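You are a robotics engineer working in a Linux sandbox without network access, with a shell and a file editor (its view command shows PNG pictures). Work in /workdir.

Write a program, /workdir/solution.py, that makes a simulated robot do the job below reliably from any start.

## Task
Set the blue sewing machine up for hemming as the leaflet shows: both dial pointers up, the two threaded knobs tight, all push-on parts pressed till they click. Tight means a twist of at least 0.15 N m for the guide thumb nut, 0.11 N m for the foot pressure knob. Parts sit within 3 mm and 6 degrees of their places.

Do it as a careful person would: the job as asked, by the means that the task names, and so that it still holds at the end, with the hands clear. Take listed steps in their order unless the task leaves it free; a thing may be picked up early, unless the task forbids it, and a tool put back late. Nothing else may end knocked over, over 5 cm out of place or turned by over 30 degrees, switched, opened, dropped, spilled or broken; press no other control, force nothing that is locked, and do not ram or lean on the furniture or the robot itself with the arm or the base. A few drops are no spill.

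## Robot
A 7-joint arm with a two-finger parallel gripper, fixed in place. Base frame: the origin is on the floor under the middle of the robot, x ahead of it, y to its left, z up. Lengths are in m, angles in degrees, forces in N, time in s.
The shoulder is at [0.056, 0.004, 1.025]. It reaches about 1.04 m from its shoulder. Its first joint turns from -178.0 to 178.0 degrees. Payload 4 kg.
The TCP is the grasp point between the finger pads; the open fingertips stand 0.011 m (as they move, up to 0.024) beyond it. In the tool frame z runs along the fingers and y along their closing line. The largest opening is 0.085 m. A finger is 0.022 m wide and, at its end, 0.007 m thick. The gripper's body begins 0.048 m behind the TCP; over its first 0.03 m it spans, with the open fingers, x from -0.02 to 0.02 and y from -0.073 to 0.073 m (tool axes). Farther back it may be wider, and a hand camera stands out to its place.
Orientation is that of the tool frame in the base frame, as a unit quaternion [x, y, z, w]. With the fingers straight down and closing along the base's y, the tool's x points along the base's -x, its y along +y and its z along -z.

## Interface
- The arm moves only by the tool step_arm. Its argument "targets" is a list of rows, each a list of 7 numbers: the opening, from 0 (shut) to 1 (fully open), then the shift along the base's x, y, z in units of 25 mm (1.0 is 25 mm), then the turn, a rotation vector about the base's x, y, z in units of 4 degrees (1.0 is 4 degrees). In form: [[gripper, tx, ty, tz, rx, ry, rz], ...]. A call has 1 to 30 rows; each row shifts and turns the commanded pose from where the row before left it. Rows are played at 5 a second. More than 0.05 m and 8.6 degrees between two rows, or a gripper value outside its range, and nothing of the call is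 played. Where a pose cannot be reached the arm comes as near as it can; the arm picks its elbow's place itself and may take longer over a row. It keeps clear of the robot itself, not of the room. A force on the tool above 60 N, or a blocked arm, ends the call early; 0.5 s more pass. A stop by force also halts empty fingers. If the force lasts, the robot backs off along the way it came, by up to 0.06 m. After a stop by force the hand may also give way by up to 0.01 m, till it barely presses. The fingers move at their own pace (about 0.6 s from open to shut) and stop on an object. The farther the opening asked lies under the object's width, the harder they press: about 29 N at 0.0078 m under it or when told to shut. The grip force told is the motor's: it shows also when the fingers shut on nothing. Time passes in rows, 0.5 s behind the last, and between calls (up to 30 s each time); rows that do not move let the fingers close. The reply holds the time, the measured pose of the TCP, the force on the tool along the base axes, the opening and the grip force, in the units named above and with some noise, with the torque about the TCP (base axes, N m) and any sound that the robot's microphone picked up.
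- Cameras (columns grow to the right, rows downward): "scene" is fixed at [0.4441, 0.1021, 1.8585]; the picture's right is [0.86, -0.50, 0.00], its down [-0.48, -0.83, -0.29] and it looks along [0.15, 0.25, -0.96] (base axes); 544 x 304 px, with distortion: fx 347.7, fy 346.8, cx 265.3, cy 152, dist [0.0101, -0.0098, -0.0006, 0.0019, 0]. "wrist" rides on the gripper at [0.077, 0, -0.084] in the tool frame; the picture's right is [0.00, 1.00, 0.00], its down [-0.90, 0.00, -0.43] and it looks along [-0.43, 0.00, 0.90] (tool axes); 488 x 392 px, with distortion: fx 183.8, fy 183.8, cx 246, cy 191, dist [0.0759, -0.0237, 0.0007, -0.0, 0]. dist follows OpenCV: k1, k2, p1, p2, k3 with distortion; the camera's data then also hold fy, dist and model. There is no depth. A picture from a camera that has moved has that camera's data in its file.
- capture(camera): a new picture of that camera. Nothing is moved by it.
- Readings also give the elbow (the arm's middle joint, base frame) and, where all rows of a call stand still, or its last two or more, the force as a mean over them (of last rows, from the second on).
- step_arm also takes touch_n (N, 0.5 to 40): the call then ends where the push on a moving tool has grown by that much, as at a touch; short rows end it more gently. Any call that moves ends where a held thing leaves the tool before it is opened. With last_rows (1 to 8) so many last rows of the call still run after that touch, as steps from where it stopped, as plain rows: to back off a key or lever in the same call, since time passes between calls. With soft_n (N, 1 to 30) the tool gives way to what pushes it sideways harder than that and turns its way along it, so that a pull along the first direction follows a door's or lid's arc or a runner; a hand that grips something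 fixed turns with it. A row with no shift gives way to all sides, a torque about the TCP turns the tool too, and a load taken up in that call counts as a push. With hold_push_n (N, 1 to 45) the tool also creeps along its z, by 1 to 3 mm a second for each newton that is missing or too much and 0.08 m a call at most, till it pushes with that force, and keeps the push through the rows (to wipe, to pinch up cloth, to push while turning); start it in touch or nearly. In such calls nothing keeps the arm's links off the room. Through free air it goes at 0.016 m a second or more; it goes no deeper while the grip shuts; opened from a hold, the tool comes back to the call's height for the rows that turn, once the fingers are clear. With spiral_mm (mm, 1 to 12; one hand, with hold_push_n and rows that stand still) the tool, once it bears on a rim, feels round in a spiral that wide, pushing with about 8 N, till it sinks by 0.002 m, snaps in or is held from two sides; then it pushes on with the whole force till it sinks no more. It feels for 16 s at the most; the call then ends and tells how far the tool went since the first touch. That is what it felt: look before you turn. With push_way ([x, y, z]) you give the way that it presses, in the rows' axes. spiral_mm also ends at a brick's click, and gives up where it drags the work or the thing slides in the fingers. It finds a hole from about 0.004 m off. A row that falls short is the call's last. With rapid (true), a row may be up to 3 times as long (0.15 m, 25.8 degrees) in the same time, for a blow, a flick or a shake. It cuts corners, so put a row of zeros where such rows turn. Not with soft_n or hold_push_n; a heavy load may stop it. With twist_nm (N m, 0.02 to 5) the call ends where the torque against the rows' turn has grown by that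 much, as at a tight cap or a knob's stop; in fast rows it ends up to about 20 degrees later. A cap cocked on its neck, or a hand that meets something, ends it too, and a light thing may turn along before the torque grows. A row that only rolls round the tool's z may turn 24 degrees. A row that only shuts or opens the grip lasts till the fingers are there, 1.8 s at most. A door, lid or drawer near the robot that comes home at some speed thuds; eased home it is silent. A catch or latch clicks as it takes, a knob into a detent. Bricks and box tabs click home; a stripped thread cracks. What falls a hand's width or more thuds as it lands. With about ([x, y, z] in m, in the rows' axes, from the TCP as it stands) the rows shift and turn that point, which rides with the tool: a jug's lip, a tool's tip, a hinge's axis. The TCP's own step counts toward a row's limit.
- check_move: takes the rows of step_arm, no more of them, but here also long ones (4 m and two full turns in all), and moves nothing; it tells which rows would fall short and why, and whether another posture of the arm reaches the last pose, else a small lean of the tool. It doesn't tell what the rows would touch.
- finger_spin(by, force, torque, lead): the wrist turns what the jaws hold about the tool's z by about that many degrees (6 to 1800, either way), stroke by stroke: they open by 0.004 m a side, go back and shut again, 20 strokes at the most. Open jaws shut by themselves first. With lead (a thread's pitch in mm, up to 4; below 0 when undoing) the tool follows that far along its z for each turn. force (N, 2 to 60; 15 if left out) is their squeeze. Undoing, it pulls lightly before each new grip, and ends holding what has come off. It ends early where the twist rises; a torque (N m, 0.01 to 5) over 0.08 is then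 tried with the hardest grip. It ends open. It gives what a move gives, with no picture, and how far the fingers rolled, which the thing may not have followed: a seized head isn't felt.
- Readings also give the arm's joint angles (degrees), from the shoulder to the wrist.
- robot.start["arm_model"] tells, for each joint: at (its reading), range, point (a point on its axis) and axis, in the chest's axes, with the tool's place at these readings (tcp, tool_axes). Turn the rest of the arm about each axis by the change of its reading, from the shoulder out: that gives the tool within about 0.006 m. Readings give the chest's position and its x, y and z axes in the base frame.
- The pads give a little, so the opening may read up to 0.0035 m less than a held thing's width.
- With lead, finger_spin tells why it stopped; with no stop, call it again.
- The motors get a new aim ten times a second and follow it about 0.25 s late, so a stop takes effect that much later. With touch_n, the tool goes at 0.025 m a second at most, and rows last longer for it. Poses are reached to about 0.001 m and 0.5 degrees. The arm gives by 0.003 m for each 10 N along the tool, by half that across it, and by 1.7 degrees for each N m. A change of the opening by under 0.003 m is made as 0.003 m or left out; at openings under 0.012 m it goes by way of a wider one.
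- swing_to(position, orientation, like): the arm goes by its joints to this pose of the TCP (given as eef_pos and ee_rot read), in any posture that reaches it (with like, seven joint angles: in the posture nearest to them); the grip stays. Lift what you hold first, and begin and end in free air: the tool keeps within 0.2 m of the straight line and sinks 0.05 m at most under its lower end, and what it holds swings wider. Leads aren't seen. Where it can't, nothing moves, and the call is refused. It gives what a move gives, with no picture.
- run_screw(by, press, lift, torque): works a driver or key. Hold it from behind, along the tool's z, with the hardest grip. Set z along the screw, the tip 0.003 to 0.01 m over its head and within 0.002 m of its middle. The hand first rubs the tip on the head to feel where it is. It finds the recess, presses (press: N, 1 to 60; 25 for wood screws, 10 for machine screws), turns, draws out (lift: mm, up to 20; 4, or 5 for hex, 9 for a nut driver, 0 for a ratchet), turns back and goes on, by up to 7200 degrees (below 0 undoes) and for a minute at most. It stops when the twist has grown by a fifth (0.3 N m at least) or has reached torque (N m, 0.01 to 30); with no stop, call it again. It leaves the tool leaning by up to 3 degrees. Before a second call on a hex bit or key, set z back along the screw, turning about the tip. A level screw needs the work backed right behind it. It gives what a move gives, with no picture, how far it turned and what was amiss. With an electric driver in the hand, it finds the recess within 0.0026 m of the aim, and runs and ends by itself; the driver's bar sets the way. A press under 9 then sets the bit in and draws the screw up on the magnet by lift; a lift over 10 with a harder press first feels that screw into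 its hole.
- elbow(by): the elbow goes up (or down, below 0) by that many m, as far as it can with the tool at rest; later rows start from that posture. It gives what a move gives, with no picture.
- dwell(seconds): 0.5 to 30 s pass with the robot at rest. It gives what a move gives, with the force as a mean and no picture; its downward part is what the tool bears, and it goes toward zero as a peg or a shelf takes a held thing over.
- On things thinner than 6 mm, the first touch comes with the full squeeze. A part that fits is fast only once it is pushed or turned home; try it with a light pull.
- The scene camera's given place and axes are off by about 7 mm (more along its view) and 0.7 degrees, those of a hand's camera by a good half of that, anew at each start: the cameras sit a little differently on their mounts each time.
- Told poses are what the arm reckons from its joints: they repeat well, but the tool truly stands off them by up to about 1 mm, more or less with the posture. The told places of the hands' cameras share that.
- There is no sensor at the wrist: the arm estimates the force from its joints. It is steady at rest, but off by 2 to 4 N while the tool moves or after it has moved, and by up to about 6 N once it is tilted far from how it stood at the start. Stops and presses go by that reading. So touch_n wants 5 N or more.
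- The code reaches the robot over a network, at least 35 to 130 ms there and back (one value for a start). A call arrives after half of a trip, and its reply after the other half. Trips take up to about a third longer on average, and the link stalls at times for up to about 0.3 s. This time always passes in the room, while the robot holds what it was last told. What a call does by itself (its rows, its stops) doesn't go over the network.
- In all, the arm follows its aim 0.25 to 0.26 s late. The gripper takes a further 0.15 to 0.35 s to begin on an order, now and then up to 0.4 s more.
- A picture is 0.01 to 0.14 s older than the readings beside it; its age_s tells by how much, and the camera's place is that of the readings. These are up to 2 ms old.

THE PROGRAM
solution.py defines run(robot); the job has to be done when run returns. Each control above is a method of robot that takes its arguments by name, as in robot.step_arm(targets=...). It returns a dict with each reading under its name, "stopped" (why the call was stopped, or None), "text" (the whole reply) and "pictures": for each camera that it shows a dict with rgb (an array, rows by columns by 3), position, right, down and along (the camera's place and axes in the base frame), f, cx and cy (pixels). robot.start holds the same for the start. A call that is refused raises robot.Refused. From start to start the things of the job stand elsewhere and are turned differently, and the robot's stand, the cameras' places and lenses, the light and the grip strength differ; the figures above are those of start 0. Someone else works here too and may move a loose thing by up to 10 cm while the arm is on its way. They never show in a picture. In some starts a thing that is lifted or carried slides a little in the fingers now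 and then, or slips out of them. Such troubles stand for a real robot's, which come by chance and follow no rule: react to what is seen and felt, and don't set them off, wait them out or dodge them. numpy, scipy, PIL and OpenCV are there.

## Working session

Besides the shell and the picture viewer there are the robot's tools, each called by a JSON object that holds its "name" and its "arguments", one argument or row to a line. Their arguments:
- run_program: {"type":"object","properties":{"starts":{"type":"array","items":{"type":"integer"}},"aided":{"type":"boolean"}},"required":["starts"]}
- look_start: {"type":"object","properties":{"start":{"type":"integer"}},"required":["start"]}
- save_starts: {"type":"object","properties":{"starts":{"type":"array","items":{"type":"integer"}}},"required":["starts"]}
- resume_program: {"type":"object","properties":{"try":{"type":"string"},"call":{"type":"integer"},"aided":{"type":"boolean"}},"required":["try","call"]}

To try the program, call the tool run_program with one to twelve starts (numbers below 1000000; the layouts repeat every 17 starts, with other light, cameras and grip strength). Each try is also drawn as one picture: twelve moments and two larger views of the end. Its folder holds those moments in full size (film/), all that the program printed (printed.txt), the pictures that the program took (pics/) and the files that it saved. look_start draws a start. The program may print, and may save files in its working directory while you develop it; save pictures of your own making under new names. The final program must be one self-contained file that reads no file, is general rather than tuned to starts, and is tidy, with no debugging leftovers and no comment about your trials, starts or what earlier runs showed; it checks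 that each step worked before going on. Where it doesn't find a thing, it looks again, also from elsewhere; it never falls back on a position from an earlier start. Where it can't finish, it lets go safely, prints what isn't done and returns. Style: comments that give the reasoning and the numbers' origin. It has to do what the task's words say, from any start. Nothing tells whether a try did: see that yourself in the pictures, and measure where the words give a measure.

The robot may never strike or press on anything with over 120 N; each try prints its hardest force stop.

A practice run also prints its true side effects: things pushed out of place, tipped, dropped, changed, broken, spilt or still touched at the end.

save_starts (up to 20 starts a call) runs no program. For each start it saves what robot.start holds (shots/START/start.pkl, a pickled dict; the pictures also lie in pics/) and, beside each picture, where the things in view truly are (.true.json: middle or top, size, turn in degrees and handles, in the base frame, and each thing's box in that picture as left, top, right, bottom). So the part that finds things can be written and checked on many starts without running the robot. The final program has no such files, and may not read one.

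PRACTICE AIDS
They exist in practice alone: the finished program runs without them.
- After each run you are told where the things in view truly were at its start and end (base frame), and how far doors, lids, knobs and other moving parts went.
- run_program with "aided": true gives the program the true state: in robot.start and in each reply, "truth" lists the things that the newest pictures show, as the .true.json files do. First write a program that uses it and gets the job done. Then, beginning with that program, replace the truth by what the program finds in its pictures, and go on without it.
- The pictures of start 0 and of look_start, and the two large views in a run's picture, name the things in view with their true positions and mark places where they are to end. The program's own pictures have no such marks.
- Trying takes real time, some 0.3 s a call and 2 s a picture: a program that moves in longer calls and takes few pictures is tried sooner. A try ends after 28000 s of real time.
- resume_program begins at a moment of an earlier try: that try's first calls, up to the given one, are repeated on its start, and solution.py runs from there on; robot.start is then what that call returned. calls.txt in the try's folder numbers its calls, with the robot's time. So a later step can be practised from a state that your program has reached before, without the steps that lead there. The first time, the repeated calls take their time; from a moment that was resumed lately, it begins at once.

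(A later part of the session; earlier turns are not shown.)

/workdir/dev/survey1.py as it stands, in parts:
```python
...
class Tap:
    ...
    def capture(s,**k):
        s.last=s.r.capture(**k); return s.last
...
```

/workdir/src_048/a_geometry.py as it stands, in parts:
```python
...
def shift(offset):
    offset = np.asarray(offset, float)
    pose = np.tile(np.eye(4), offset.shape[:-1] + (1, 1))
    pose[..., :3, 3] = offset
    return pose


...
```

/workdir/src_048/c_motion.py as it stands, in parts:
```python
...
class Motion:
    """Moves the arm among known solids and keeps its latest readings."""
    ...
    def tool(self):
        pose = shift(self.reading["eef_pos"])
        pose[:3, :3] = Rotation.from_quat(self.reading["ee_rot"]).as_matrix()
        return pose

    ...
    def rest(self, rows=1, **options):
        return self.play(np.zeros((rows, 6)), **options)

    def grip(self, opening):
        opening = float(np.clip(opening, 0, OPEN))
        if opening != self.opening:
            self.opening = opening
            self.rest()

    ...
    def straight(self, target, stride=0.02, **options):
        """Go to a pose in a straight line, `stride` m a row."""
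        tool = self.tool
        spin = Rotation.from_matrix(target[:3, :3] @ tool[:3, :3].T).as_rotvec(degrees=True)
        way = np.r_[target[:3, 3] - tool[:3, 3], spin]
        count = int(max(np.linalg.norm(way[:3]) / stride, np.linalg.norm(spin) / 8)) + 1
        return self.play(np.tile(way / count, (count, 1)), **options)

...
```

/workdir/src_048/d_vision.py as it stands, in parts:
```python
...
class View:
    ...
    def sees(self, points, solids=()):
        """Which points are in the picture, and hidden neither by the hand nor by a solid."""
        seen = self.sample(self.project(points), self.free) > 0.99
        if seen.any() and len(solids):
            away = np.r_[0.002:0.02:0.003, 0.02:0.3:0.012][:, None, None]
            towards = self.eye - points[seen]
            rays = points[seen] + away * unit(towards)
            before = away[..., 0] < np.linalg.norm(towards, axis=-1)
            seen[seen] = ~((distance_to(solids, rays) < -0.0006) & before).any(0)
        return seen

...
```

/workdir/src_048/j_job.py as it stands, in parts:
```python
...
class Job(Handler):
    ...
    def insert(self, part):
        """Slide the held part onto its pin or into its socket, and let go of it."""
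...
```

View /workdir/v/a.png

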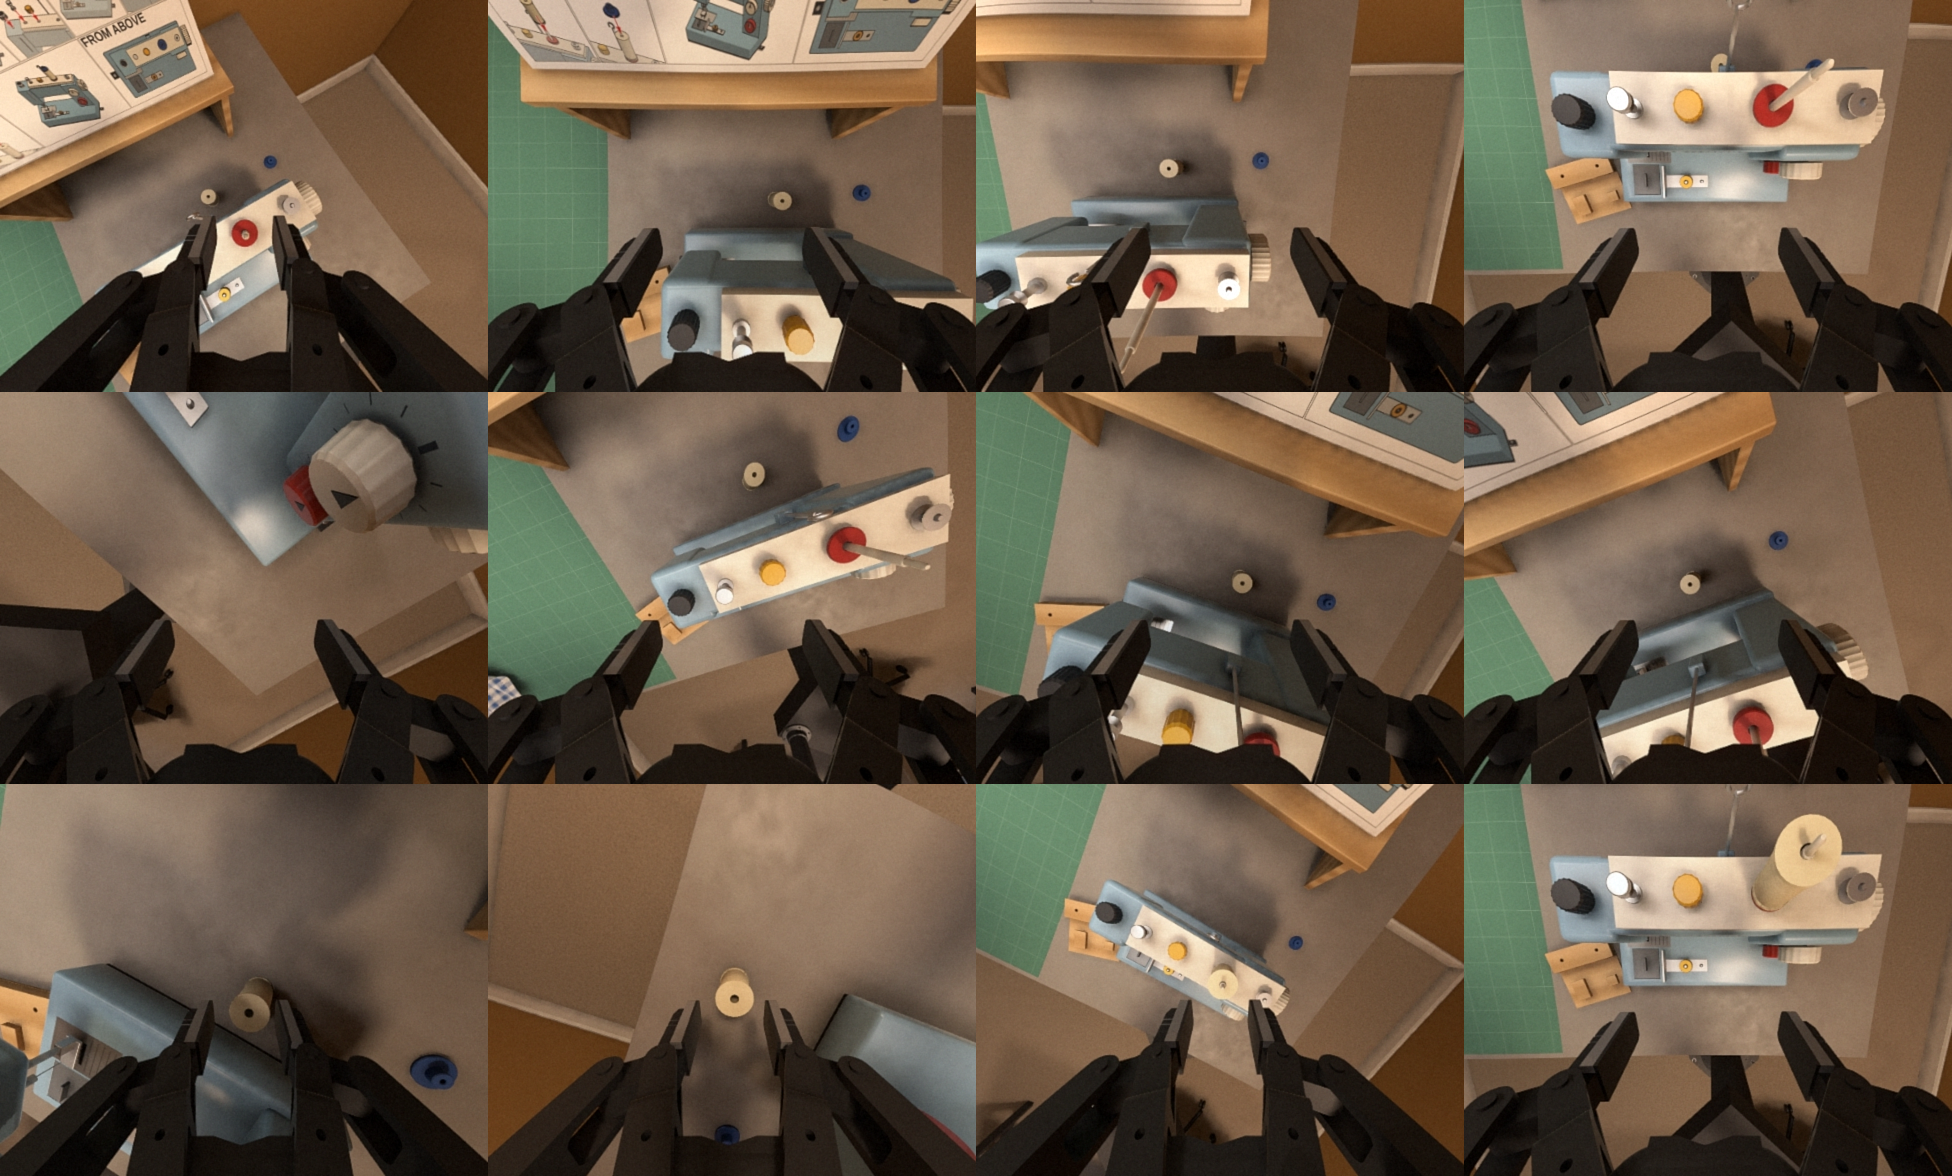

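```bash
cd /workdir && cat src/i_handler.py
```

```text
# ---------------------------------------------------------- handling the parts

# Fingertip corners in two of the top cover's holes can draw it over the table.
IN_HOLES = Hold(0.061, 0.009, (-90, 90), -0.01, 0, on_corner=True)
STEEP_LEANS = tuple(range(-60, 46, 15))  # two of them can add up to a quarter turn
FINE_LEANS = tuple(range(-66, 43, 6))  # beyond these the hand's body or its camera meets the table
SKEWS = (0, 15, -15, 30, -30, 45, -45, 60, -60)
# Places round the machine, in its frame, by which a part can be carried low over the table.
LOW_ROAD = ((-0.29, 0.0), (-0.27, -0.17), (-0.12, -0.19), (0.04, -0.19), (0.21, -0.17), (0.24, 0.0))


class Handler(Lookout):
    """Picks parts up, and moves them to where they can be gripped as their seats need it."""

    def __init__(self, robot):
        super().__init__(robot)
        self.held = None  # the part in the fingers
        self.carry = None  # how it is held, and where it can go
        self.origin = None  # its pose when the pads closed on it
        self.inside = None  # in a narrow place: the pose that the hand came for, and the way out
        self.clicked = set()  # the parts that have clicked home
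        self.setbacks = 0  # in the present step
        self.chance = np.random.default_rng(0)

    def call(self, control, **arguments):
        """Any reply may tell that a part has clicked, has popped off, or has left the fingers."""
        stopped = super().call(control, **arguments)
        for sound in re.findall(r"\b(snap|pop)\b", self.reading["text"]):
            sources = [part for part in PARTS if part.clicks and part in (self.held, *self.fitted)
                       and (part in self.clicked) == (sound == "pop")]
            sources.sort(key=lambda part: np.linalg.norm((self.machine @ part.seat - self.tool)[:3, 3]))
            self.clicked ^= set(sources[:1])
        if self.held and ("left the tool" in self.reading["text"] or not self.holding()):
            part, pose = self.held, self.held_pose
            self.held, self.load = None, []
            if self.on_pin(part, pose, 0.003 if part.feel else -0.003):
                self.take_as_fitted(part)  # in doubt, a touch will tell
            else:
                self.lose(part, pose)
            self.grip(self.carry.width + RELEASE_PLAY)
            raise Trouble("it slipped out of the fingers")
        return stopped

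    @property
    def held_pose(self):
        return self.tool @ inverse(self.carry.grasp)

    def holding(self):
        """The pads give a little, so the gap may read up to 3.5 mm under the part's width."""
        return -min(0.004, 0.7 * self.carry.width) < self.gap - self.carry.width < 0.003

    def toll(self, q):
        """A small part is carried low, level and well inside the table's edge."""
        if not self.held:
            return super().toll(q)
        poses = inverse(self.machine) @ self.arm.forward(q)[0] @ inverse(self.carry.grasp)
        return (poses[:, 2, 3] / 0.1 + np.minimum(angle_between(poses[:, :3, 2], Z) / 20, 2)
                + np.clip(-0.22 - poses[:, 1, 3], 0, 0.1) / 0.005)

    def junctions(self, ends):
        postures = super().junctions(ends)
        if self.held:
            spots = apply(self.machine, np.c_[LOW_ROAD, np.full(len(LOW_ROAD), 0.12)])
            for q, tool in zip(ends, self.arm.forward(ends)[0]):
                swing = heading(spots - self.arm.shoulder) - heading(tool[:3, 3] - self.arm.shoulder)
                tools = turn(Z, swing) @ tool
                tools[:, :3, 3] = spots
                found = self.arm.refine(q + np.outer(swing, np.eye(7)[0]), tools, 12)
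                postures += list(found[(found[:, 3] > 16) & (np.abs(found[:, 0]) < 125)])
        return postures

    def varied(self, options):
        """The cheapest options first; after setbacks, dearer ones get their turn as well."""
        return sorted(options, key=lambda option: option.cost + self.setbacks * self.chance.random())

    def go_before(self, options):
        """Travel to the beginning of the first of these approaches that the arm can get to."""
        for approach in options[:5]:
            if not self.held:
                self.grip(min(approach.gap, self.opening))
            if self.travel(self.solids(), shift(approach.way) @ approach.tool, approach.posture):
                if not self.held:
                    self.grip(approach.gap)
                return approach
        raise Trouble("there is no free way for the arm")

    def come_in(self, target, way, touch=8, early=0.012, beyond=0.0):
        """Go to a tool pose against `way`, the last of it by a light touch. Gives how much is left."""
        axis, self.inside = unit(way), (target, way)
        near = shift(early * axis) @ target
        if not self.warily(near, 13):
            self.reach(near, tries=1, touch_n=16)
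            self.straight(shift(-beyond * axis) @ target, 0.004, touch_n=touch)
        return (self.tool[:3, 3] - target[:3, 3]) @ axis

    def back_out(self):
        """Leave a narrow place by the way in. A held part that is stuck there is let go."""
        if self.inside:
            (target, way), part = self.inside, self.held
            out = shift(way + (target - self.tool)[:3, 3] @ unit(way) * unit(way)) @ self.tool
            if not part:
                self.straight(out)
            elif self.warily(out, 18):
                self.let_go(self.held_pose)
                self.doubt(part)
                raise Trouble("it is stuck")
            self.inside = None

    def bear(self, axis, force, rows=5, **options):
        """Press against an axis with this force."""
        return self.rest(rows, hold_push_n=force, push_way=(-axis).tolist(), **options)

    def confirm(self, part):
        """Look at a part from over it. If it still lies as planned, gives the small change
        from its planned to its exact pose."""
        planned, pose = self.places[part], self.spot_again(part, self.snap())
        if pose is None:
            self.doubt(part)
            raise Trouble("it was not where it had been seen")
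        self.places[part] = pose
        if np.abs(apply(pose, part.points) - apply(planned, part.points)).max() > 0.005:
            raise Trouble("it has shifted")
        return pose @ inverse(planned)

    def pick(self, part, options):
        """Take a part by the best of these carries that the arm can get to."""
        options = self.varied(options)
        approach = self.go_before([carry.pick for carry in options])
        carry = next(carry for carry in options if carry.pick is approach)
        tool = self.confirm(part) @ approach.tool
        left = self.come_in(tool, approach.way)
        if left > 0.003 * min(1 + self.setbacks, 4):  # in the end, a shallow grip is better than none
            if left < part.height + 0.005:
                self.doubt(part)
            raise Trouble("the fingers met something above it")
        self.grip(0.0)
        # The pads centre the part between them; along them it stays where the hand came to rest.
        off = shift((inverse(tool) @ self.tool)[:3, 3] * [1, 0, 1])
        self.carry = replace(carry, grasp=carry.grasp @ off,
                             places=[replace(place, tool=place.tool @ off) for place in carry.places])
        if approach.gap > carry.width + PICK_PLAY and self.gap > carry.width + 0.002:
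            self.carry = replace(self.carry, width=self.gap, askew=True)  # good enough to move it
        if not self.holding():
            self.doubt(part)
            raise Trouble("the fingers did not get hold of it")
        del self.places[part]
        self.held, self.origin = part, self.held_pose
        self.load = part.at(inverse(self.carry.grasp))
        self.back_out()

    def let_go(self, pose):
        """Open the fingers on the held part, which stays at this pose, and draw back."""
        self.places[self.held] = pose
        self.held, self.load = None, []
        self.grip(self.carry.width + RELEASE_PLAY)
        self.back_out()

    def put_down(self, places):
        part, approach = self.held, self.go_before(places)
        pose = approach.tool @ inverse(self.carry.grasp)
        left = self.come_in(approach.tool, approach.way, 6, 0.025, 0.001)
        if 0.005 < left < 0.015 and part in PEGGED:
            self.bear(Z, 8, 10, spiral_mm=4)  # its peg has missed the hole in the rack
        self.let_go(pose)
        # If it has slid in the fingers, or was not let go at rest, it has to be looked for.
        if (left > 0.005 or self.carry.askew or not self.lies_level(part)
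                or self.stance(part)[1][2, 3] > self.machine[2, 3] + part.rests + 0.003):
            self.lose(part, pose)

    def put_back(self):
        """Put the held part where it came from if it lay well there, or else on a free spot."""
        back = replace(self.carry.pick, cost=10.0 * (not self.lies_level(self.held, self.origin)),
                       tool=self.origin @ self.carry.grasp)
        self.put_down(self.varied([back] + self.landings(self.held, self.carry.grasp, self.carry.width)[:4]))

    def move(self, part, options):
        self.pick(part, options)
        self.put_down(self.carry.places)

    def free_spots(self, part):
        """Places on the table for a part. The first are open, well within reach, far from the
        table's edge and little out of the way to the part's seat."""
        spots = level_grid(self.machine, (-0.42, 0.27), (-0.235, 0.1), 0.025).reshape(-1, 3)
        room = (distance_to(self.solids(but=part)[1:], spots + 0.005 * Z)
                - max(stance.radius for stance in STANCES[part]))
        stretch = np.linalg.norm((spots - self.arm.shoulder)[:, :2], axis=1)
        ends = (self.held_pose if part is self.held else self.places[part], self.machine @ part.seat)
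        way = sum(np.linalg.norm((spots - end[:3, 3])[:, :2], axis=1) for end in ends)
        edge = np.maximum(-0.17 - apply(inverse(self.machine), spots)[:, 1], 0)
        order = np.argsort(((stretch - 0.52) / 0.15) ** 2 - np.minimum(room, 0.07) / 0.02
                           + way / 0.25 + edge / 0.06)
        chosen = []
        for spot in spots[order][room[order] > 0.02]:
            if all(np.linalg.norm(spot - other) > 0.06 for other in chosen):
                chosen.append(spot)
        return chosen[:10]

    def seatings(self, part, choice):
        """The approaches by which a part can be brought to its seat."""
        end = self.machine @ part.seat @ shift(part.drop * Z)
        return approaches(self, self.solids(but=part), end, part.entry + STANDOFF - part.drop,
                          RELEASE_PLAY, choice)

    def landings(self, part, grasp, width, sideways=False):
        """The approaches that let a part down on a free spot, so nearly upright that it falls
        on its foot. From upside down that takes two turns, with a rest `sideways` between them."""
        body, choice = part.points, []
        tipping = np.degrees(np.arctan2(body[body[:, 2] < 1e-4, 0].max(), body[:, 2].mean()))
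        for lean in STEEP_LEANS:
            tool = pointing_down(0.0, lean)
            pose = tool @ inverse(grasp)
            tilt, points = angle_between(pose[:3, 2], Z), apply(pose, body)
            if tilt < 0.85 * tipping or (sideways and abs(tilt - part.falls[0]) < 4):
                lowest = min(points[:, 2].min(), apply(tool, cloud(fingers(width)))[:, 2].min() - 0.002)
                tool = shift(-np.r_[points[:, :2].mean(0), lowest]) @ tool
                choice.append(replace(spun(tool, width), cost=(lean / 56) ** 2 + tilt / 20))
        for spot in self.free_spots(part) if choice else ():
            places = listed(approaches(self, self.solids(but=part), shift(spot), 0.04, RELEASE_PLAY, choice))
            if places:
                return places
        return []

    def onward(self, part, pose, seatings):
        """The carries that take a part on from this pose: to its seat or, if it has fallen over,
        back onto its foot. The pegged parts do not stand, and are fitted as they lie."""
        solids, (stance, frame) = self.solids(but=part), self.stance(part, pose)
        if stance is part:
            return carries(part, approaches(self, solids, pose, HOVER, PICK_PLAY, seatings), seatings)
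        picks = approaches(self, solids, frame, HOVER, PICK_PLAY, styles(stance.holds[:1], STEEP_LEANS))
        found = []
        for style, sides in picks.items():
            for side in sorted(sides, key=lambda side: sides[side].cost)[:2]:
                grasp = inverse(stance.inner) @ style.grasps[side]
                if part in PEGGED:
                    places = listed(self.seatings(part, [spun(grasp, style.width)]))
                else:
                    places = self.landings(part, grasp, style.width, stance is not STANCES[part][1])
                found += [Carry(style.width, grasp, sides[side], places)] * bool(places)
        return by_cost(found)

    def any_picks(self, part):
        """Ways to take a part just to move it: the usual ones first, then a much finer choice."""
        solids, (stance, frame) = self.solids(but=part), self.stance(part)
        picks = approaches(self, solids, frame, HOVER, PICK_PLAY, styles(stance.holds, LEANS))
        fine = [replace(hold, sides=tuple(range(-180, 180, 6)), play=0.007)
                for hold in stance.holds[-1:] if hold.sides == ALL_ROUND]
        for roll in (0.0, 12.0, -12.0):
            if not picks:
                picks = approaches(self, solids, frame, 0.03, TIGHT_PLAY, styles(fine, FINE_LEANS), roll)
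        for skew in SKEWS if stance.keyed and stance is not part else ():
            if all(pick.cost > 4 for pick in listed(picks)):
                picks |= self.picks_askew(part, skew)
        return cheapest(picks, 6)

    def picks_askew(self, part, skew):
        """A fallen part can be taken at an angle, by fingers that open wide enough to pass it:
        it swings into line as the pads close."""
        (stance, frame), picks = self.stance(part), {}
        for hold in stance.holds:
            along, across, _ = apply(inverse(turn(Z, skew) @ shift(hold.x * X) @ turn(Z, hold.sides[0])),
                                     stance.points).T
            gap = 2 * np.abs(across[np.abs(along) < 2 * FINGER_HALF]).max() + TIGHT_PLAY
            if gap < OPEN:
                picks |= approaches(self, self.solids(but=part), frame @ turn(Z, skew), 0.03, gap - hold.width,
                                    styles([hold], FINE_LEANS))
        return picks

    def moves_aside(self, part, seatings=None):
        """The carries to a free spot; with `seatings`, to one from which the part can be taken on."""
        stance, picks, best = self.stance(part)[0], self.any_picks(part), (np.inf, [])
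        for tried, spot in enumerate(self.free_spots(part) if picks else ()):
            for yaw in range(0, stance.look.turns or 1, 30):
                frame = flat_pose(*spot, yaw)
                found = carries(stance, picks, approaches(self, self.solids(but=part), frame, 0.04,
                                                          RELEASE_PLAY, picks))
                then = [0.0]
                if found and seatings:
                    then = [carry.cost for carry in self.onward(part, frame @ stance.inner, seatings)]
                if found and then and found[0].places[0].cost + then[0] < best[0]:
                    best = found[0].places[0].cost + then[0], found
            if best[0] < 6 + tried:
                break
        return best[1]

    def cover_drags(self, seatings):
        """Ways to draw the top cover to where it can be gripped, the shortest first."""
        solids, pose = self.solids(but=COVER), self.places[COVER]
        choice = [Style(IN_HOLES.width, IN_HOLES.sides, IN_HOLES.grasps(lean, 0.002 * np.sign(lean)))
                  for lean in (-24, 24, -18, -35, 35)]
        starts = approaches(self, solids, pose, 0.04, 0.0, choice)
        for length in (0.015, 0.025, 0.035, 0.05, 0.07):
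            for angle in (90, -90, 60, -60, 120, -120):
                way = length * (pose @ turn(Z, float(angle)))[:3, 0]
                swept = np.array([apply(shift(share * way) @ pose, COVER.points) for share in (0.5, 1)])
                if distance_to(solids[1:], swept).min() > 0.006:
                    ends = approaches(self, solids, shift(way) @ pose, 0.04, 0.0, starts)
                    # The fingers have to lean the way they pull, or they would ride up out of the holes.
                    found = [carry for carry in carries(COVER, starts, ends) if carry.pick.tool[:3, 2] @ way < 0]
                    end = shift(way - 0.003 * unit(way)) @ pose
                    if found and any(carry.cost < 5 for carry in self.onward(COVER, end, seatings)):
                        yield found[0].pick, way

    def drag_cover(self, approach, way):
        self.go_before([approach])
        tool = self.confirm(COVER) @ approach.tool
        if self.come_in(tool, approach.way, 5) > 0.002:
            raise Trouble("the fingers missed its holes")
        self.straight(shift(way) @ self.tool, 0.005, touch_n=15)
        self.places[COVER] = shift((self.tool - tool)[:3, 3] * [1, 1, 0]) @ self.places[COVER]
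        self.back_out()

    def free_without(self, part, others, seatings):
        """Whether the hand could take a part if these others were out of the way."""
        places = self.places
        self.places = {thing: pose for thing, pose in places.items() if thing not in others}
        in_rack = self.stance(part)[0] in PEGGED
        picks = self.onward(part, places[part], seatings) if in_rack else self.any_picks(part)
        self.places = places
        return bool(picks)

    def make_way(self, part, seatings):
        """Get a part into a place where it can be taken: move it, or else its neighbour."""
        found = self.moves_aside(part, cheapest(seatings, 4)) if self.stance(part)[0] not in PEGGED else []
        if found:
            return self.move(part, found)
        for drag in self.cover_drags(seatings) if part is COVER else ():
            return self.drag_cover(*drag)
        points = apply(self.places[part], part.points)
        gaps = {other: distance_to(other.at(pose), points).min() for other, pose in self.places.items()
                if other not in (part, RACK, *PEGGED, *self.fitted)}
        near = sorted((other for other in gaps if gaps[other] < 0.08), key=gaps.get)
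        if self.setbacks > 2 or self.free_without(part, near, seatings):
            for other in sorted(near, key=lambda other: not self.free_without(part, [other], seatings)):
                found = self.moves_aside(other)
                if found:
                    return self.move(other, found)
        self.doubt(part)
        raise Trouble("the hand cannot get at it")

    def fetch(self, part):
        """Take a part so that it can be fitted. False if it first had to be moved or turned."""
        seatings = self.seatings(part, styles(part.holds[:1], part.leans))
        if not seatings:
            raise Trouble("the hand cannot get to its seat")
        # The pose of a part that leans on something is known only roughly.
        found = self.onward(part, self.places[part], seatings) if self.lies_level(part) else []
        if not found:
            self.make_way(part, seatings)
        elif part in PEGGED or self.stance(part)[0] is part:
            self.pick(part, found)
        else:
            self.move(part, found)
        return self.held is part
```

```bash
cd /workdir && cat src/c_motion.py; cat src/e_parts.py
```

```text
# ------------------------------------------------------------------- motion

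ROOMY = 0.022  # swing_to strays from the joints' straight line, so it needs this much room


def high_posture(bearing, roll):
    """The hand high over the table's near edge, where it can swing and turn freely."""
    return np.array([bearing, 12, 0, 72, 0, 85, roll])


class Motion:
    """Moves the arm among known solids and keeps its latest readings."""

    def __init__(self, robot):
        self.robot = robot
        self.reading = robot.start
        self.arm = Kinematics(robot.start)
        self.opening = OPEN  # the opening that is asked for
        self.load = []  # solids of the held part, in the tool frame
        self.dead_ends = []  # tool poses at which something has gone wrong

    @property
    def tool(self):
        pose = shift(self.reading["eef_pos"])
        pose[:3, :3] = Rotation.from_quat(self.reading["ee_rot"]).as_matrix()
        return pose

    @property
    def joints(self):
        return np.array(self.reading["joint angles"])

    @property
    def gap(self):
        return self.reading["finger_gap"]

    @property
    def force(self):
        return np.array(self.reading["wrist_force"])

    @property
    def hand_points(self):
        """The hand with what it holds, in the tool frame."""
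        return cloud(fingers(self.gap) + hand_body(self.gap) + self.load, 0.014)

    def call(self, control, **arguments):
        self.reading = getattr(self.robot, control)(**arguments)
        return self.reading["stopped"]

    def play(self, rows, **options):
        """Play rows of (shift in m, rotation vector in degrees); tells why they stopped."""
        targets = [[self.opening / OPEN, *map(float, row[:3] / 0.025), *map(float, row[3:] / 4)]
                   for row in rows]
        for first in range(0, len(targets), 30):
            stopped = self.call("step_arm", targets=targets[first:first + 30], **options)
            if stopped:
                return stopped
        return None

    def rest(self, rows=1, **options):
        return self.play(np.zeros((rows, 6)), **options)

    def grip(self, opening):
        opening = float(np.clip(opening, 0, OPEN))
        if opening != self.opening:
            self.opening = opening
            self.rest()

    def follow(self, poses, begin=None, **options):
        """Go through the poses, one a row. Rows count from the commanded pose, which has to be
        given as `begin` where a load has pushed the tool off it."""
        poses = np.array([self.tool if begin is None else begin, *poses])
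        spins = Rotation.from_matrix(poses[1:, :3, :3] @ np.swapaxes(poses[:-1, :3, :3], 1, 2))
        rows = np.hstack([np.diff(poses[:, :3, 3], axis=0), spins.as_rotvec(degrees=True)])
        return self.play(rows, **options)

    def straight(self, target, stride=0.02, **options):
        """Go to a pose in a straight line, `stride` m a row."""
        tool = self.tool
        spin = Rotation.from_matrix(target[:3, :3] @ tool[:3, :3].T).as_rotvec(degrees=True)
        way = np.r_[target[:3, 3] - tool[:3, 3], spin]
        count = int(max(np.linalg.norm(way[:3]) / stride, np.linalg.norm(spin) / 8)) + 1
        return self.play(np.tile(way / count, (count, 1)), **options)

    def warily(self, target, limit):
        """A straight move that ends at a touch of about `limit` N; easing a push is no touch."""
        return self.straight(target, touch_n=min(40.0, limit + float(np.linalg.norm(self.force))))

    def reach(self, target, within=0.0004, tries=2, **options):
        """A straight move through free air that has to arrive."""
        for _ in range(tries):
            if apart(self.tool, target) > within and self.straight(target, **options):
                raise Trouble("the hand met something on its way")
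        if apart(self.tool, target) > within + 0.003:
            raise Trouble("the hand fell short of its pose")

    def clearance(self, solids, q, points):
        tools = self.arm.forward(q)[0]
        return np.minimum(distance_to(solids, apply(tools, points)).min(1),
                          self.arm.link_clearance(solids, q))

    def rate(self, solids, ways):
        """The best posture and its cost for each way (n x k poses, joined by straight moves)."""
        q, cost = self.arm.postures(ways.reshape(-1, 4, 4))
        q, cost = q.reshape(*ways.shape[:2], -1, 7), cost.reshape(*ways.shape[:2], -1).max(1)
        cost[np.ptp(q, axis=1).max(-1) > 100] = np.inf  # a joint would pass through its end
        for _ in range(4):
            best = cost.argmin(1)
            chosen = q[np.arange(len(q)), :, best]
            room = self.arm.link_clearance(solids, chosen.reshape(-1, 7)).reshape(len(q), -1).min(1)
            costs = np.where(room > 0.006, cost.min(1), np.inf)
            cost[room <= 0.006, best[room <= 0.006]] = np.inf
        return chosen[:, 0], costs

    def straight_ways_out(self, q):
        """Chains of postures that lead up, and back along the hand, while the arm reaches."""
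        tool = self.arm.forward(q[None])[0][0]
        for way, count in ((Z, 7), (unit(Z - 2 * tool[:3, 2]), 4)):
            chain = [q]
            for step in range(1, count + 1):
                chain.append(self.arm.refine(chain[-1][None], (shift(0.05 * step * way) @ tool)[None])[0])
            yield [posture for posture in chain[1:] if posture[3] > 12]

    def winding_ways_out(self, solids, q, points):
        """Chains of small joint moves, each the best of many for height and room."""
        chance = np.random.default_rng(0)
        for liking in (1.5, 4.0):
            chain, room = [q], self.clearance(solids, q[None], points)[0]
            while len(chain) < 30 and self.arm.forward(chain[-1][None])[0][0, 2, 3] < TABLE + 0.36:
                moves = chance.normal(size=(60, 7)) * [0.6, 1, 1, 2, 2, 2, 4] * np.clip(room / 0.007, 1, 3)
                tries = np.clip(chain[-1] + moves, self.arm.range[:, 0] + 5, self.arm.range[:, 1] - 5)
                tries[:, 3] = np.maximum(tries[:, 3], 14)
                rooms = self.clearance(solids, tries, points)
                worth = self.arm.forward(tries)[0][:, 2, 3] + liking * np.minimum(rooms, 0.03)
                for best in np.argsort(-worth)[:10]:
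                    between = np.linspace(chain[-1], tries[best], 5)[1:]
                    if self.clearance(solids, between, points).min() > min(room - 0.0005, 0.005):
                        chain, room = chain + [tries[best]], rooms[best]
                        break
                else:
                    break
            yield chain[1:]

    def route(self, solids, begin, goal, points):
        """Legs (posture, posture, roomy) that lead from one posture to another by joint moves
        on which the tool's points stay clear, or None. Narrow places are left in short steps."""
        chains = []
        for ways_out in (self.straight_ways_out, lambda q: self.winding_ways_out(solids, q, points)):
            chains += [(end, chain) for end, q in enumerate((begin, goal)) for chain in ways_out(q)]
            legs = self.shortest(solids, [begin, goal], chains, points)
            if legs:
                return legs
        return None

    def junctions(self, ends):
        """Postures in free air by which the arm may go from one end to the other."""
        return [high_posture(heading(tool[:3, 3] - self.arm.shoulder), end[6])
                for tool in self.arm.forward(ends)[0] for end in ends]

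    def toll(self, q):
        """By how much more than its length a way through these postures counts."""
        return np.zeros(len(q))

    def shortest(self, solids, nodes, chains, points):
        """The shortest free way between two postures, over the chains and the junctions."""
        steps = set()
        for last, chain in chains:
            for posture in chain:
                steps |= {(last, len(nodes)), (len(nodes), last)}
                last, nodes = len(nodes), nodes + [posture]
        nodes = np.vstack(nodes + self.junctions(np.array(nodes[:2])))
        length = np.linalg.norm((nodes[:, None] - nodes) * [1, 1, 1, 1, 0.6, 0.6, 0.4], axis=2) + 15
        room = self.clearance(solids, nodes, points)
        # A quick look a third of the way from either end rules most legs out.
        thirds = ((2 * nodes[:, None] + nodes) / 3).reshape(-1, 7)
        tolls = self.toll(thirds).reshape(length.shape)
        fare = length * (1 + (tolls + tolls.T) / 2)
        price = fare + 150 * (np.minimum.outer(room, room) < ROOMY)
        blocked = self.clearance(solids, thirds, points[::len(points) // 25]).reshape(price.shape) < 0.01
        price[blocked | blocked.T] = np.inf
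        for leg in steps:
            price[leg] = fare[leg] * (1 - 10 / length[leg])
        roomy = {}
        while True:
            total, before = dijkstra(price, indices=0, return_predecessors=True)
            if not np.isfinite(total[1]):
                return None
            path = [1]
            while path[0]:
                path.insert(0, before[path[0]])
            legs = list(zip(path, path[1:]))
            unchecked = [leg for leg in legs if leg not in roomy]
            if not unchecked:
                return [(nodes[a], nodes[b], roomy[a, b]) for a, b in legs]
            a, b = unchecked[0]
            q = np.linspace(nodes[a], nodes[b], int(length[a, b] / 2.5) + 3)
            rooms = self.clearance(solids, q[::3], points[::5])
            if rooms.min() > 0.01 or (a, b) in steps:
                rooms = self.clearance(solids, q, points)
            roomy[a, b] = rooms.min() >= ROOMY and (a, b) not in steps
            if (a, b) in steps:
                needed = min(0.002, room[a] - 0.002 if a < 2 else 1, room[b] - 0.002 if b < 2 else 1)
            else:
                needed = 0.01
                price[a, b] = fare[a, b] + (0 if roomy[a, b] else 150)
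            if rooms.min() < needed:
                price[a, b] = price[b, a] = np.inf

    def travel(self, solids, target, posture):
        """Go to a pose in the given posture. False, with nothing moved, if there is no way."""
        goal = self.arm.refine(posture[None], target[None])[0]
        legs, pending = self.route(solids, self.joints, goal, self.hand_points), []
        if legs is None:
            return False
        for a, b, roomy in legs:
            # With a load, swing_to may go a way of its own; short swings keep it near the planned one.
            stops = np.linspace(a, b, int(np.abs(b - a).max() / 35) + 2)
            for begin, end in zip(stops, stops[1:]):
                if roomy:
                    self.glide(pending)
                    pending = []
                if not (roomy and self.swing(end)):
                    pending.append((begin, end))
        self.glide(pending)
        self.reach(target)
        return True

    def swing(self, q):
        """Go to a posture by the joints; False if the robot's own planner declines."""
        pose = self.arm.forward(q[None])[0][0]
        try:
            stopped = self.call("swing_to", position=pose[:3, 3].tolist(), like=q.tolist(),
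                                orientation=Rotation.from_matrix(pose[:3, :3]).as_quat().tolist())
        except self.robot.Refused:
            return False
        if stopped:
            raise Trouble("the arm met something on its way")
        return True

    def glide(self, moves):
        """Lead the tool, row by row, along the way that these joint moves would take it."""
        poses = []
        for a, b in moves:
            fine = self.arm.forward(np.linspace(a, b, 21))[0]
            steps = np.linalg.norm(np.diff(fine[:, :3, 3], axis=0), axis=1) / 0.026
            spins = Rotation.from_matrix(fine[1:, :3, :3] @ np.swapaxes(fine[:-1, :3, :3], 1, 2))
            count = int(20 * max(steps.max(), np.degrees(spins.magnitude().max()) / 7)) + 1
            if not poses:
                self.reach(fine[0], within=0.004)
            poses.extend(self.arm.forward(np.linspace(a, b, count + 1)[1:])[0])
        if poses and self.follow(poses):
            raise Trouble("the hand met something on its way")


# ---------------------------------------------------------------- the parts
# A part's frame stands under its middle as it lies there, z up.

@dataclass
class Look:
    """What a part looks like."""
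    edges: np.ndarray  # its outline
    top: float  # height of the face by which it is sought
    face: np.ndarray  # points of that face
    colour: tuple  # usual value and spread of each of the `shades` there
    hole: float = 0.0  # log of the brightness in its middle against that of the face
    turns: int = 0  # after how many degrees its outline repeats; 0 if it is round
    depth: float = 0.007  # how far under `top` its edges count in a search
    bulky: bool = False  # its outline is a silhouette, which changes with the point of view


# Redness, yellowness and lightness against the table, as medians over many pictures.
BLACK = ((-0.05, -0.05, -0.8), (0.12, 0.08, 0.55))
CREAM = ((-0.03, 0.02, 0.4), (0.08, 0.05, 0.45))
IVORY = ((-0.03, 0.12, 0.4), (0.08, 0.04, 0.45))
STEEL = ((-0.08, -0.04, 0.3), (0.08, 0.035, 0.55))
BRASS = ((0.15, 0.58, 0.1), (0.1, 0.17, 0.6))
AMBER = ((0.2, 0.9, 0.0), (0.12, 0.35, 0.5))
RED = ((0.9, -0.62, -0.4), (0.22, 0.2, 0.4))
BLUE = ((-0.29, -0.32, -0.75), (0.12, 0.12, 0.45))


def round_look(radius, top, colour, bore=0.0, hole=0.0, more=(), contrast=ANY, foot=False):
    """A round part with a flat top, perhaps with a bore. Where top and side are of one
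    shade, the edge of its `foot` shows better than the near edge of its top."""
    rings = ([ring(radius, z, contrast=contrast) for z in (top, 0)[:1 + foot]]
             + [ring(bore, top)] * bool(bore) + list(more))
    return Look(np.vstack(rings), top, ring((radius + bore) / 2, top)[:, 0], colour, hole)


def dial_look(colour):
    pointer = polygon([(0.0035, -0.005), (0.02, 0), (0.0035, 0.005)], 0.018, DARKER, 0.0015)
    return replace(round_look(0.021, 0.018, colour, more=[pointer]), turns=360)


def flat_look(x, y, top, colour, more, turns, step=0.004):
    """A part with a rectangular top."""
    face = rectangle(np.add(x, (0.004, -0.004)), np.add(y, (0.004, -0.004)), top)[:, 0]
    return Look(np.vstack([rectangle(x, y, top, step=step), *more]), top, face, colour, np.nan, turns)


ALL_ROUND = tuple(range(-180, 180, 15))
LEANS = (0, -12, 12, -24, 24, -36, 36, -48)


@dataclass(frozen=True)
class Hold:
    """Where the fingers take a part."""
    width: float  # between the pads
    low: float  # height of the lowest fingertip
    sides: tuple = ALL_ROUND  # azimuths from which the hand may come
    x: float = 0.0
    play: float = 0.006  # how far the pads may be set off along their width
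    on_corner: bool = False  # a leaning hand has its lowest corner right on the axis

    def grasps(self, lean, aside):
        """The tool pose for each side. The more the hand leans, the nearer the pads'
        lowest corner comes to the part's axis, so that they keep a long contact."""
        pose, side = pointing_down(0.0, lean), np.sign(lean)
        offset = FINGER_HALF * np.cos(np.radians(lean)) * max(0, 1 - abs(lean) / 50) * (not self.on_corner)
        corner = apply(pose, [side * FINGER_HALF, 0, fingertip(self.width)])
        pose = shift([side * offset + aside, 0, self.low] - corner) @ pose
        return shift(self.x * X) @ turn(Z, np.array(self.sides, float)) @ pose


@dataclass(eq=False)
class Part:
    name: str
    shape: list  # solids
    look: Look
    seat: np.ndarray = None  # where it belongs, in the machine's frame
    entry: float = 0.0  # how far before its seat it meets its pin or socket
    holds: tuple = ()  # the first serves to fit it, the others only to move it
    leans: tuple = LEANS  # of the hand, for fitting it
    rests: float = 0.0  # height of its foot over the table, where it lies
    drop: float = 0.0  # it is let go this much early: over a narrow well, or on top of its thread
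    clicks: bool = False
    twist: float = 0.0  # N m, if it is screwed on
    feel: tuple = None  # x and z of the spot where a fingertip can feel that it is seated
    falls: tuple = (90, 180)  # tilts about its y at which it rests, and looks other than upright
    waist: tuple = None  # x, z and width of the place where it is taken when it has fallen
    shiny: tuple = ()  # the solids that glint when it lies; their rims are lost in reflections
    inner: np.ndarray = field(default_factory=lambda: np.eye(4))  # see `fallen`

    @property
    def keyed(self):
        return self.look.turns > 0

    @cached_property
    def points(self):
        return cloud(self.shape)

    @property
    def middle(self):
        return (self.points.min(0) + self.points.max(0)) / 2

    @property
    def height(self):
        return self.points[:, 2].max()

    @property
    def radius(self):
        return np.linalg.norm(self.points[:, :2], axis=1).max()

    def at(self, pose):
        return [solid.placed(pose) for solid in self.shape]

    def outline(self, eye):
        """Its edges as seen from a point of its frame."""
        return silhouette(self.shape, eye) if self.look.bulky else self.look.edges


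def disc(name, radius, height, look, seat, entry, low, **more):
    usual = dict(holds=(Hold(2 * radius, low),), feel=(0, height), waist=(0, height / 2, 2 * radius))
    return Part(name, look=look, seat=seat, entry=entry,
                **{"shape": [cylinder(radius, (0, height))], **usual, **more})


def reel(radius, core, height, flange):
    return [cylinder(radius, (0, flange)), cylinder(core, (flange, height - flange)),
            cylinder(radius, (height - flange, height))]


def on_top(hole, height):
    return shift([COVER_HOLES[hole], 0.0003, TOP + height])


def on_front(height):
    """A dial's seat: its face to the front and its pointer, the part's x, up."""
    return shift([DIAL_X, FRONT - 0.002, height]) @ turn(X, 90.0) @ turn(Z, 90.0)


CASE = disc("bobbin case", 0.016, 0.0145, round_look(0.016, 0.0145, BLACK, 0.0113, np.nan, foot=True),
            shift([*WELL, 0.036]), 0.015, 0.008, drop=0.0115, feel=(0.0135, 0.0145))
BOBBIN = disc("wound bobbin", 0.0102, 0.012, round_look(0.0102, 0.012, IVORY, 0.0029, -0.6),
              shift([*WELL, 0.0375]), 0.0135, 0.005, drop=0.0095, falls=(90,))
LID = Part("bobbin cover",
           [box((-0.023, 0.023), (-0.027, 0.027), (0, 0.004)),
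            box((-0.002, 0.002), (-0.012, 0.012), (0.004, 0.012))],
           flat_look((-0.023, 0.023), (-0.027, 0.027), 0.004, STEEL, [], 180, 0.003),
           shift([*WELL, WELL_RIM]), 0.004, (Hold(0.004, 0.0055, (-90, 90), play=0),), rests=0.012,
           clicks=True, feel=(0, 0.012), falls=(159, 180), waist=(0, 0.002, 0.054))
GUIDE = Part("hem guide",
             [box((-0.036, 0.039), (-0.011, 0.011), (0, 0.003)),
              box((-0.039, -0.036), (-0.028, 0.028), (0, 0.016))],
             flat_look((-0.036, 0.039), (-0.011, 0.011), 0.003, STEEL,
                       [ring(0.0035, 0.003, 0.0023), ring(0.003, 0.003, 0.0293),
                        rectangle((-0.039, -0.036), (-0.028, 0.028), 0.016)], 360, 0.003),
             shift([STUD[0] - 0.0015, STUD[1], BED]), 0.016,
             (Hold(0.003, 0.005, (-90, 90), -0.0375, 0.012), Hold(0.056, 0.002, (0, 180), -0.0375, 0)),
             feel=(0.041, 0.003), falls=(190, 270), waist=(-0.0375, 0.008, 0.056))
NUT = disc("guide thumb nut", 0.0115, 0.011, round_look(0.0113, 0.011, BRASS, 0.0033, -0.6, foot=True),
           shift([*STUD, BED + 0.003]), 0.013, 0.003, leans=(24, 30, -24, -36), drop=0.006, twist=0.15,
           feel=(-0.007, 0.011), falls=(90,))
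LENGTH_DIAL = disc("length dial", 0.0215, 0.018, dial_look(RED), on_front(LOWER_SHAFT), 0.011, 0.004,
                   leans=(-24, -36, -48, -60), clicks=True)
STITCH_DIAL = replace(LENGTH_DIAL, name="stitch dial", look=dial_look(CREAM), seat=on_front(UPPER_SHAFT))
HANDWHEEL = disc("small handwheel", 0.0275, 0.022, round_look(0.027, 0.022, CREAM, 0.0115, -0.1),
                 shift([RIGHT + 0.0068, KNOB_STUD[1], UPPER_SHAFT]) @ turn(Y, 90.0), 0.0155, 0.004,
                 leans=(-36, -48, -56, -64), clicks=True)
COVER = Part("top cover", [box((-0.109, 0.109), (-0.028, 0.028), (0, 0.012))],
             flat_look((-0.109, 0.109), (-0.028, 0.028), 0.012, CREAM,
                       [ring(r, 0.012, x + 0.001, contrast=DARKER)
                        for x, r in zip(COVER_HOLES, (0.0065, 0.0055) * 2)], 360, 0.006),
             shift([-0.0014, 0.0003, TOP]), 0.026,
             tuple(Hold(0.056, 0.003, (0, 180), x, 0) for x in (0.028, 0, -0.028)),
             feel=(-0.068, 0.012), falls=())
KNOB = disc("foot pressure knob", 0.0125, 0.018,
            round_look(0.012, 0.018, BLACK, contrast=DARKER, foot=True),
            shift([*KNOB_STUD, TOP]), 0.011, 0.006, drop=0.006, twist=0.11)
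POST = Part("thread guide post",
            [cylinder(0.003, (0, 0.0103)), cylinder(0.008, (0.0103, 0.014)), cylinder(0.004, (0.014, 0.027)),
             cylinder(0.007, (0.027, 0.0335)), cylinder(0.0075, (0.0335, 0.0373))],
            round_look(0.0075, 0.037, STEEL, more=[ring(0.008, 0.014)]),
            on_top(0, 0.002), 0.01, (Hold(0.015, 0.022),), rests=0.008, clicks=True,
            feel=(0, 0.037), falls=(90,), waist=(0, 0.032, 0.015), shiny=(0, 1, 2, 4))
TENSION = disc("tension wheel", 0.0115, 0.014, round_look(0.0113, 0.014, AMBER, foot=True),
               on_top(1, 0.013), 0.007, 0.004, clicks=True)
BARE_BOBBIN = disc("bare steel bobbin", 0.01, 0.012, round_look(0.0101, 0.012, STEEL, 0.0029, -0.6),
                   on_top(3, 0.013), 0.013, 0.002, shape=reel(0.01, 0.005, 0.012, 0.0015),
                   feel=None, falls=(90,), shiny=(0, 1, 2))
SPOOL_PIN = Part("spool pin",
                 [cylinder(0.003, (0, 0.0103)), cylinder(0.009, (0.0103, 0.014)),
                  cylinder(0.0033, (0.014, 0.075)), cylinder(0.002, (0.075, 0.087))],
                 replace(round_look(0.009, 0.014, CREAM, contrast=LESS_YELLOW), hole=np.nan),
                 on_top(2, 0.002), 0.01, (Hold(0.0065, 0.016, play=0),), rests=0.008, clicks=True,
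                 feel=(0, 0.087), falls=(95.5,), waist=(0, 0.03, 0.0065))
FELT = disc("spool felt", 0.016, 0.005, round_look(0.016, 0.005, RED, 0.0038, np.nan, foot=True),
            on_top(2, 0.015), 0.074, 0.0, holds=(Hold(0.032, 0.0003, play=0, on_corner=True),),
            rests=0.012, feel=None, falls=(90,))
SPOOL = Part("hemming thread spool", reel(0.016, 0.0145, 0.056, 0.003),
             round_look(0.016, 0.056, IVORY, 0.0036, -0.6),
             on_top(2, 0.02), 0.069, (Hold(0.032, 0.03), Hold(0.032, 0.042)),
             falls=(90,), waist=(0, 0.028, 0.0305))
CAP = Part("spool cap", [cylinder(0.0167, (0, 0.004)), cylinder(0.0075, (0.004, 0.014))],
           replace(round_look(0.0165, 0.004, BLUE, more=[ring(0.0023, 0.014, contrast=DARKER)]), hole=np.nan),
           on_top(2, 0.076), 0.011, (Hold(0.015, 0.005),), clicks=True,
           feel=(0, 0.014), falls=(132.6, 180), waist=(0, 0.002, 0.0334))

# In the order of the leaflet.
PARTS = (CASE, BOBBIN, LID, GUIDE, NUT, LENGTH_DIAL, STITCH_DIAL, HANDWHEEL, COVER, KNOB,
         POST, TENSION, BARE_BOBBIN, SPOOL_PIN, FELT, SPOOL, CAP)
DIALS = (LENGTH_DIAL, STITCH_DIAL)
PEGGED = (POST, SPOOL_PIN)  # these two stand only in their holes in the rack
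# The rack: a base, a deck with those two holes on its x axis, and pads for the bobbin cover and the felt.
RACK = Part("rack", [box((-0.06, 0.06), (-0.1, 0.02), (0, 0.004)), box((-0.06, 0.06), (-0.02, 0.02), (0, 0.018)),
                     box((-0.0425, -0.0175), (-0.0855, -0.046), (0, 0.012)),
                     box((0.0265, 0.0455), (-0.0755, -0.056), (0, 0.012))], None)


def fallen(part, tilt):
    """A part that has tipped over about its y, described as a part of its own. Its frame
    stands level under the waist, and `inner` is the pose of the true part in it."""
    x, z, width = part.waist
    inner = turn(Y, float(tilt)) @ shift([-x, 0, -z])
    rise = -cloud(part.at(inner))[:, 2].min()
    inner = shift(rise * Z) @ inner
    shape = part.at(inner)
    if tilt == 180 and part is not LID:  # all but the case show their socket underneath
        socket = (0.0033, -0.6) if part is not CASE else (0.0, 0.0)
        look = round_look(width / 2 - 0.0003, part.height, part.look.colour, *socket,
                          foot=part in (CASE, KNOB, TENSION))
    else:
        edges = np.vstack([glint(shape[k]) for k in part.shiny] or [silhouette(shape, 0.3 * Z)])
        edges = edges[edges[:, 2, 2] > -0.3]  # the lower halves of its rims are hidden
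        # Points well inside it show its colour from wherever it is seen, but a plate on end is a mirror.
        core = cloud([Solid(solid.frame, solid.half / 2, solid.rounding / 2) for solid in shape], 0.005)
        core = core[core[:, 2] < 2 * rise + 0.015]
        look = Look(edges, edges[:, 0, 2].max(), core, part.look.colour, np.nan, 360, 1.0, not part.shiny)
    holds = [Hold(width, max(0.0015, rise - 0.01), (0, 180) if look.turns else ALL_ROUND, play=0)]
    if tilt == 90:  # it can also be moved by its ends, if need be by their upper halves
        holds += [Hold(part.height, low, (-90, 90), part.height / 2 - z, 0)
                  for low in (holds[0].low, rise - 0.003)]
    return replace(part, shape=shape, look=look, holds=tuple(holds), inner=inner, rests=0.0)


STANCES = {part: [part] + [fallen(part, tilt) for tilt in part.falls] for part in PARTS}
```

```bash
cd /workdir && cat > dev/xsp.py <<'E'


def run(robot):
    np.set_printoptions(suppress=True, precision=4, linewidth=200)
    j = Motion.__new__(Motion)
    j.robot, j.reading, j.opening = robot, robot.start, 0.0
    def show(tag):
        r = j.reading
        print(tag, np.array(r["eef_pos"]), "F", r["wrist_force"], "gap", r["finger_gap"], "z", j.tool[:3, 2], "y", j.tool[:3, 1], "|", r["text"][-420:].replace("\n", " / "))
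    show("start")
    robot.capture(camera="wrist")
    j.rest(10, hold_push_n=8, push_way=[0, 0, -1], spiral_mm=4); show("spiral")
    robot.capture(camera="wrist")
    j.rest(4, hold_push_n=1, push_way=[0, 0, -1]); show("ease")
    j.grip(0.042); show("open")
    j.straight(shift(0.08 * Z) @ j.tool); show("up")
    robot.capture(camera="wrist")
E
python3 - <<'E'
import sys
sys.path.insert(0,'/workdir/dev')
p='/workdir/src/d_vision.py'
s=open(p).read()
a='''        """Which points are in the picture, and hidden neither by the hand nor by a solid."""
'''
b=a+'''        if not len(points):
            return np.zeros(0, bool)
'''
assert a in s
open(p,'w').write(s.replace(a,b))
E
dev/build.sh dev/xsp.py; for s in 1012 1014 1015 1016 1017 1018 1019 1020 1021 1022 1023; do python3 - $s <<'E'
import sys
L=[l.split() for l in open(f'/workdir/runs/048_start{sys.argv[1]}/calls.txt') if l[0].isdigit()]
t=[float(l[1]) for l in L]
print(sys.argv[1],[(int(L[i][0]),round(t[i]-t[i-1],1)) for i in range(len(L)-130,len(L)) if t[i]-t[i-1]>5 and L[i][3]=='step_arm'])
E
done
```

```text
1012 [(923, 5.2), (935, 5.2)]
1014 [(882, 6.6), (892, 6.2)]
1015 [(930, 5.1), (935, 7.4)]
1016 [(1030, 5.1), (1054, 6.2)]
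1017 [(1052, 5.7)]
1018 [(969, 5.3), (974, 6.3), (998, 6.1)]
1019 [(972, 5.7), (1003, 5.7)]
1020 [(975, 8.7), (1035, 7.3)]
1021 [(929, 5.4), (959, 7.1)]
1022 [(1023, 5.2), (1049, 5.7)]
1023 [(940, 6.8), (966, 5.2)]
```

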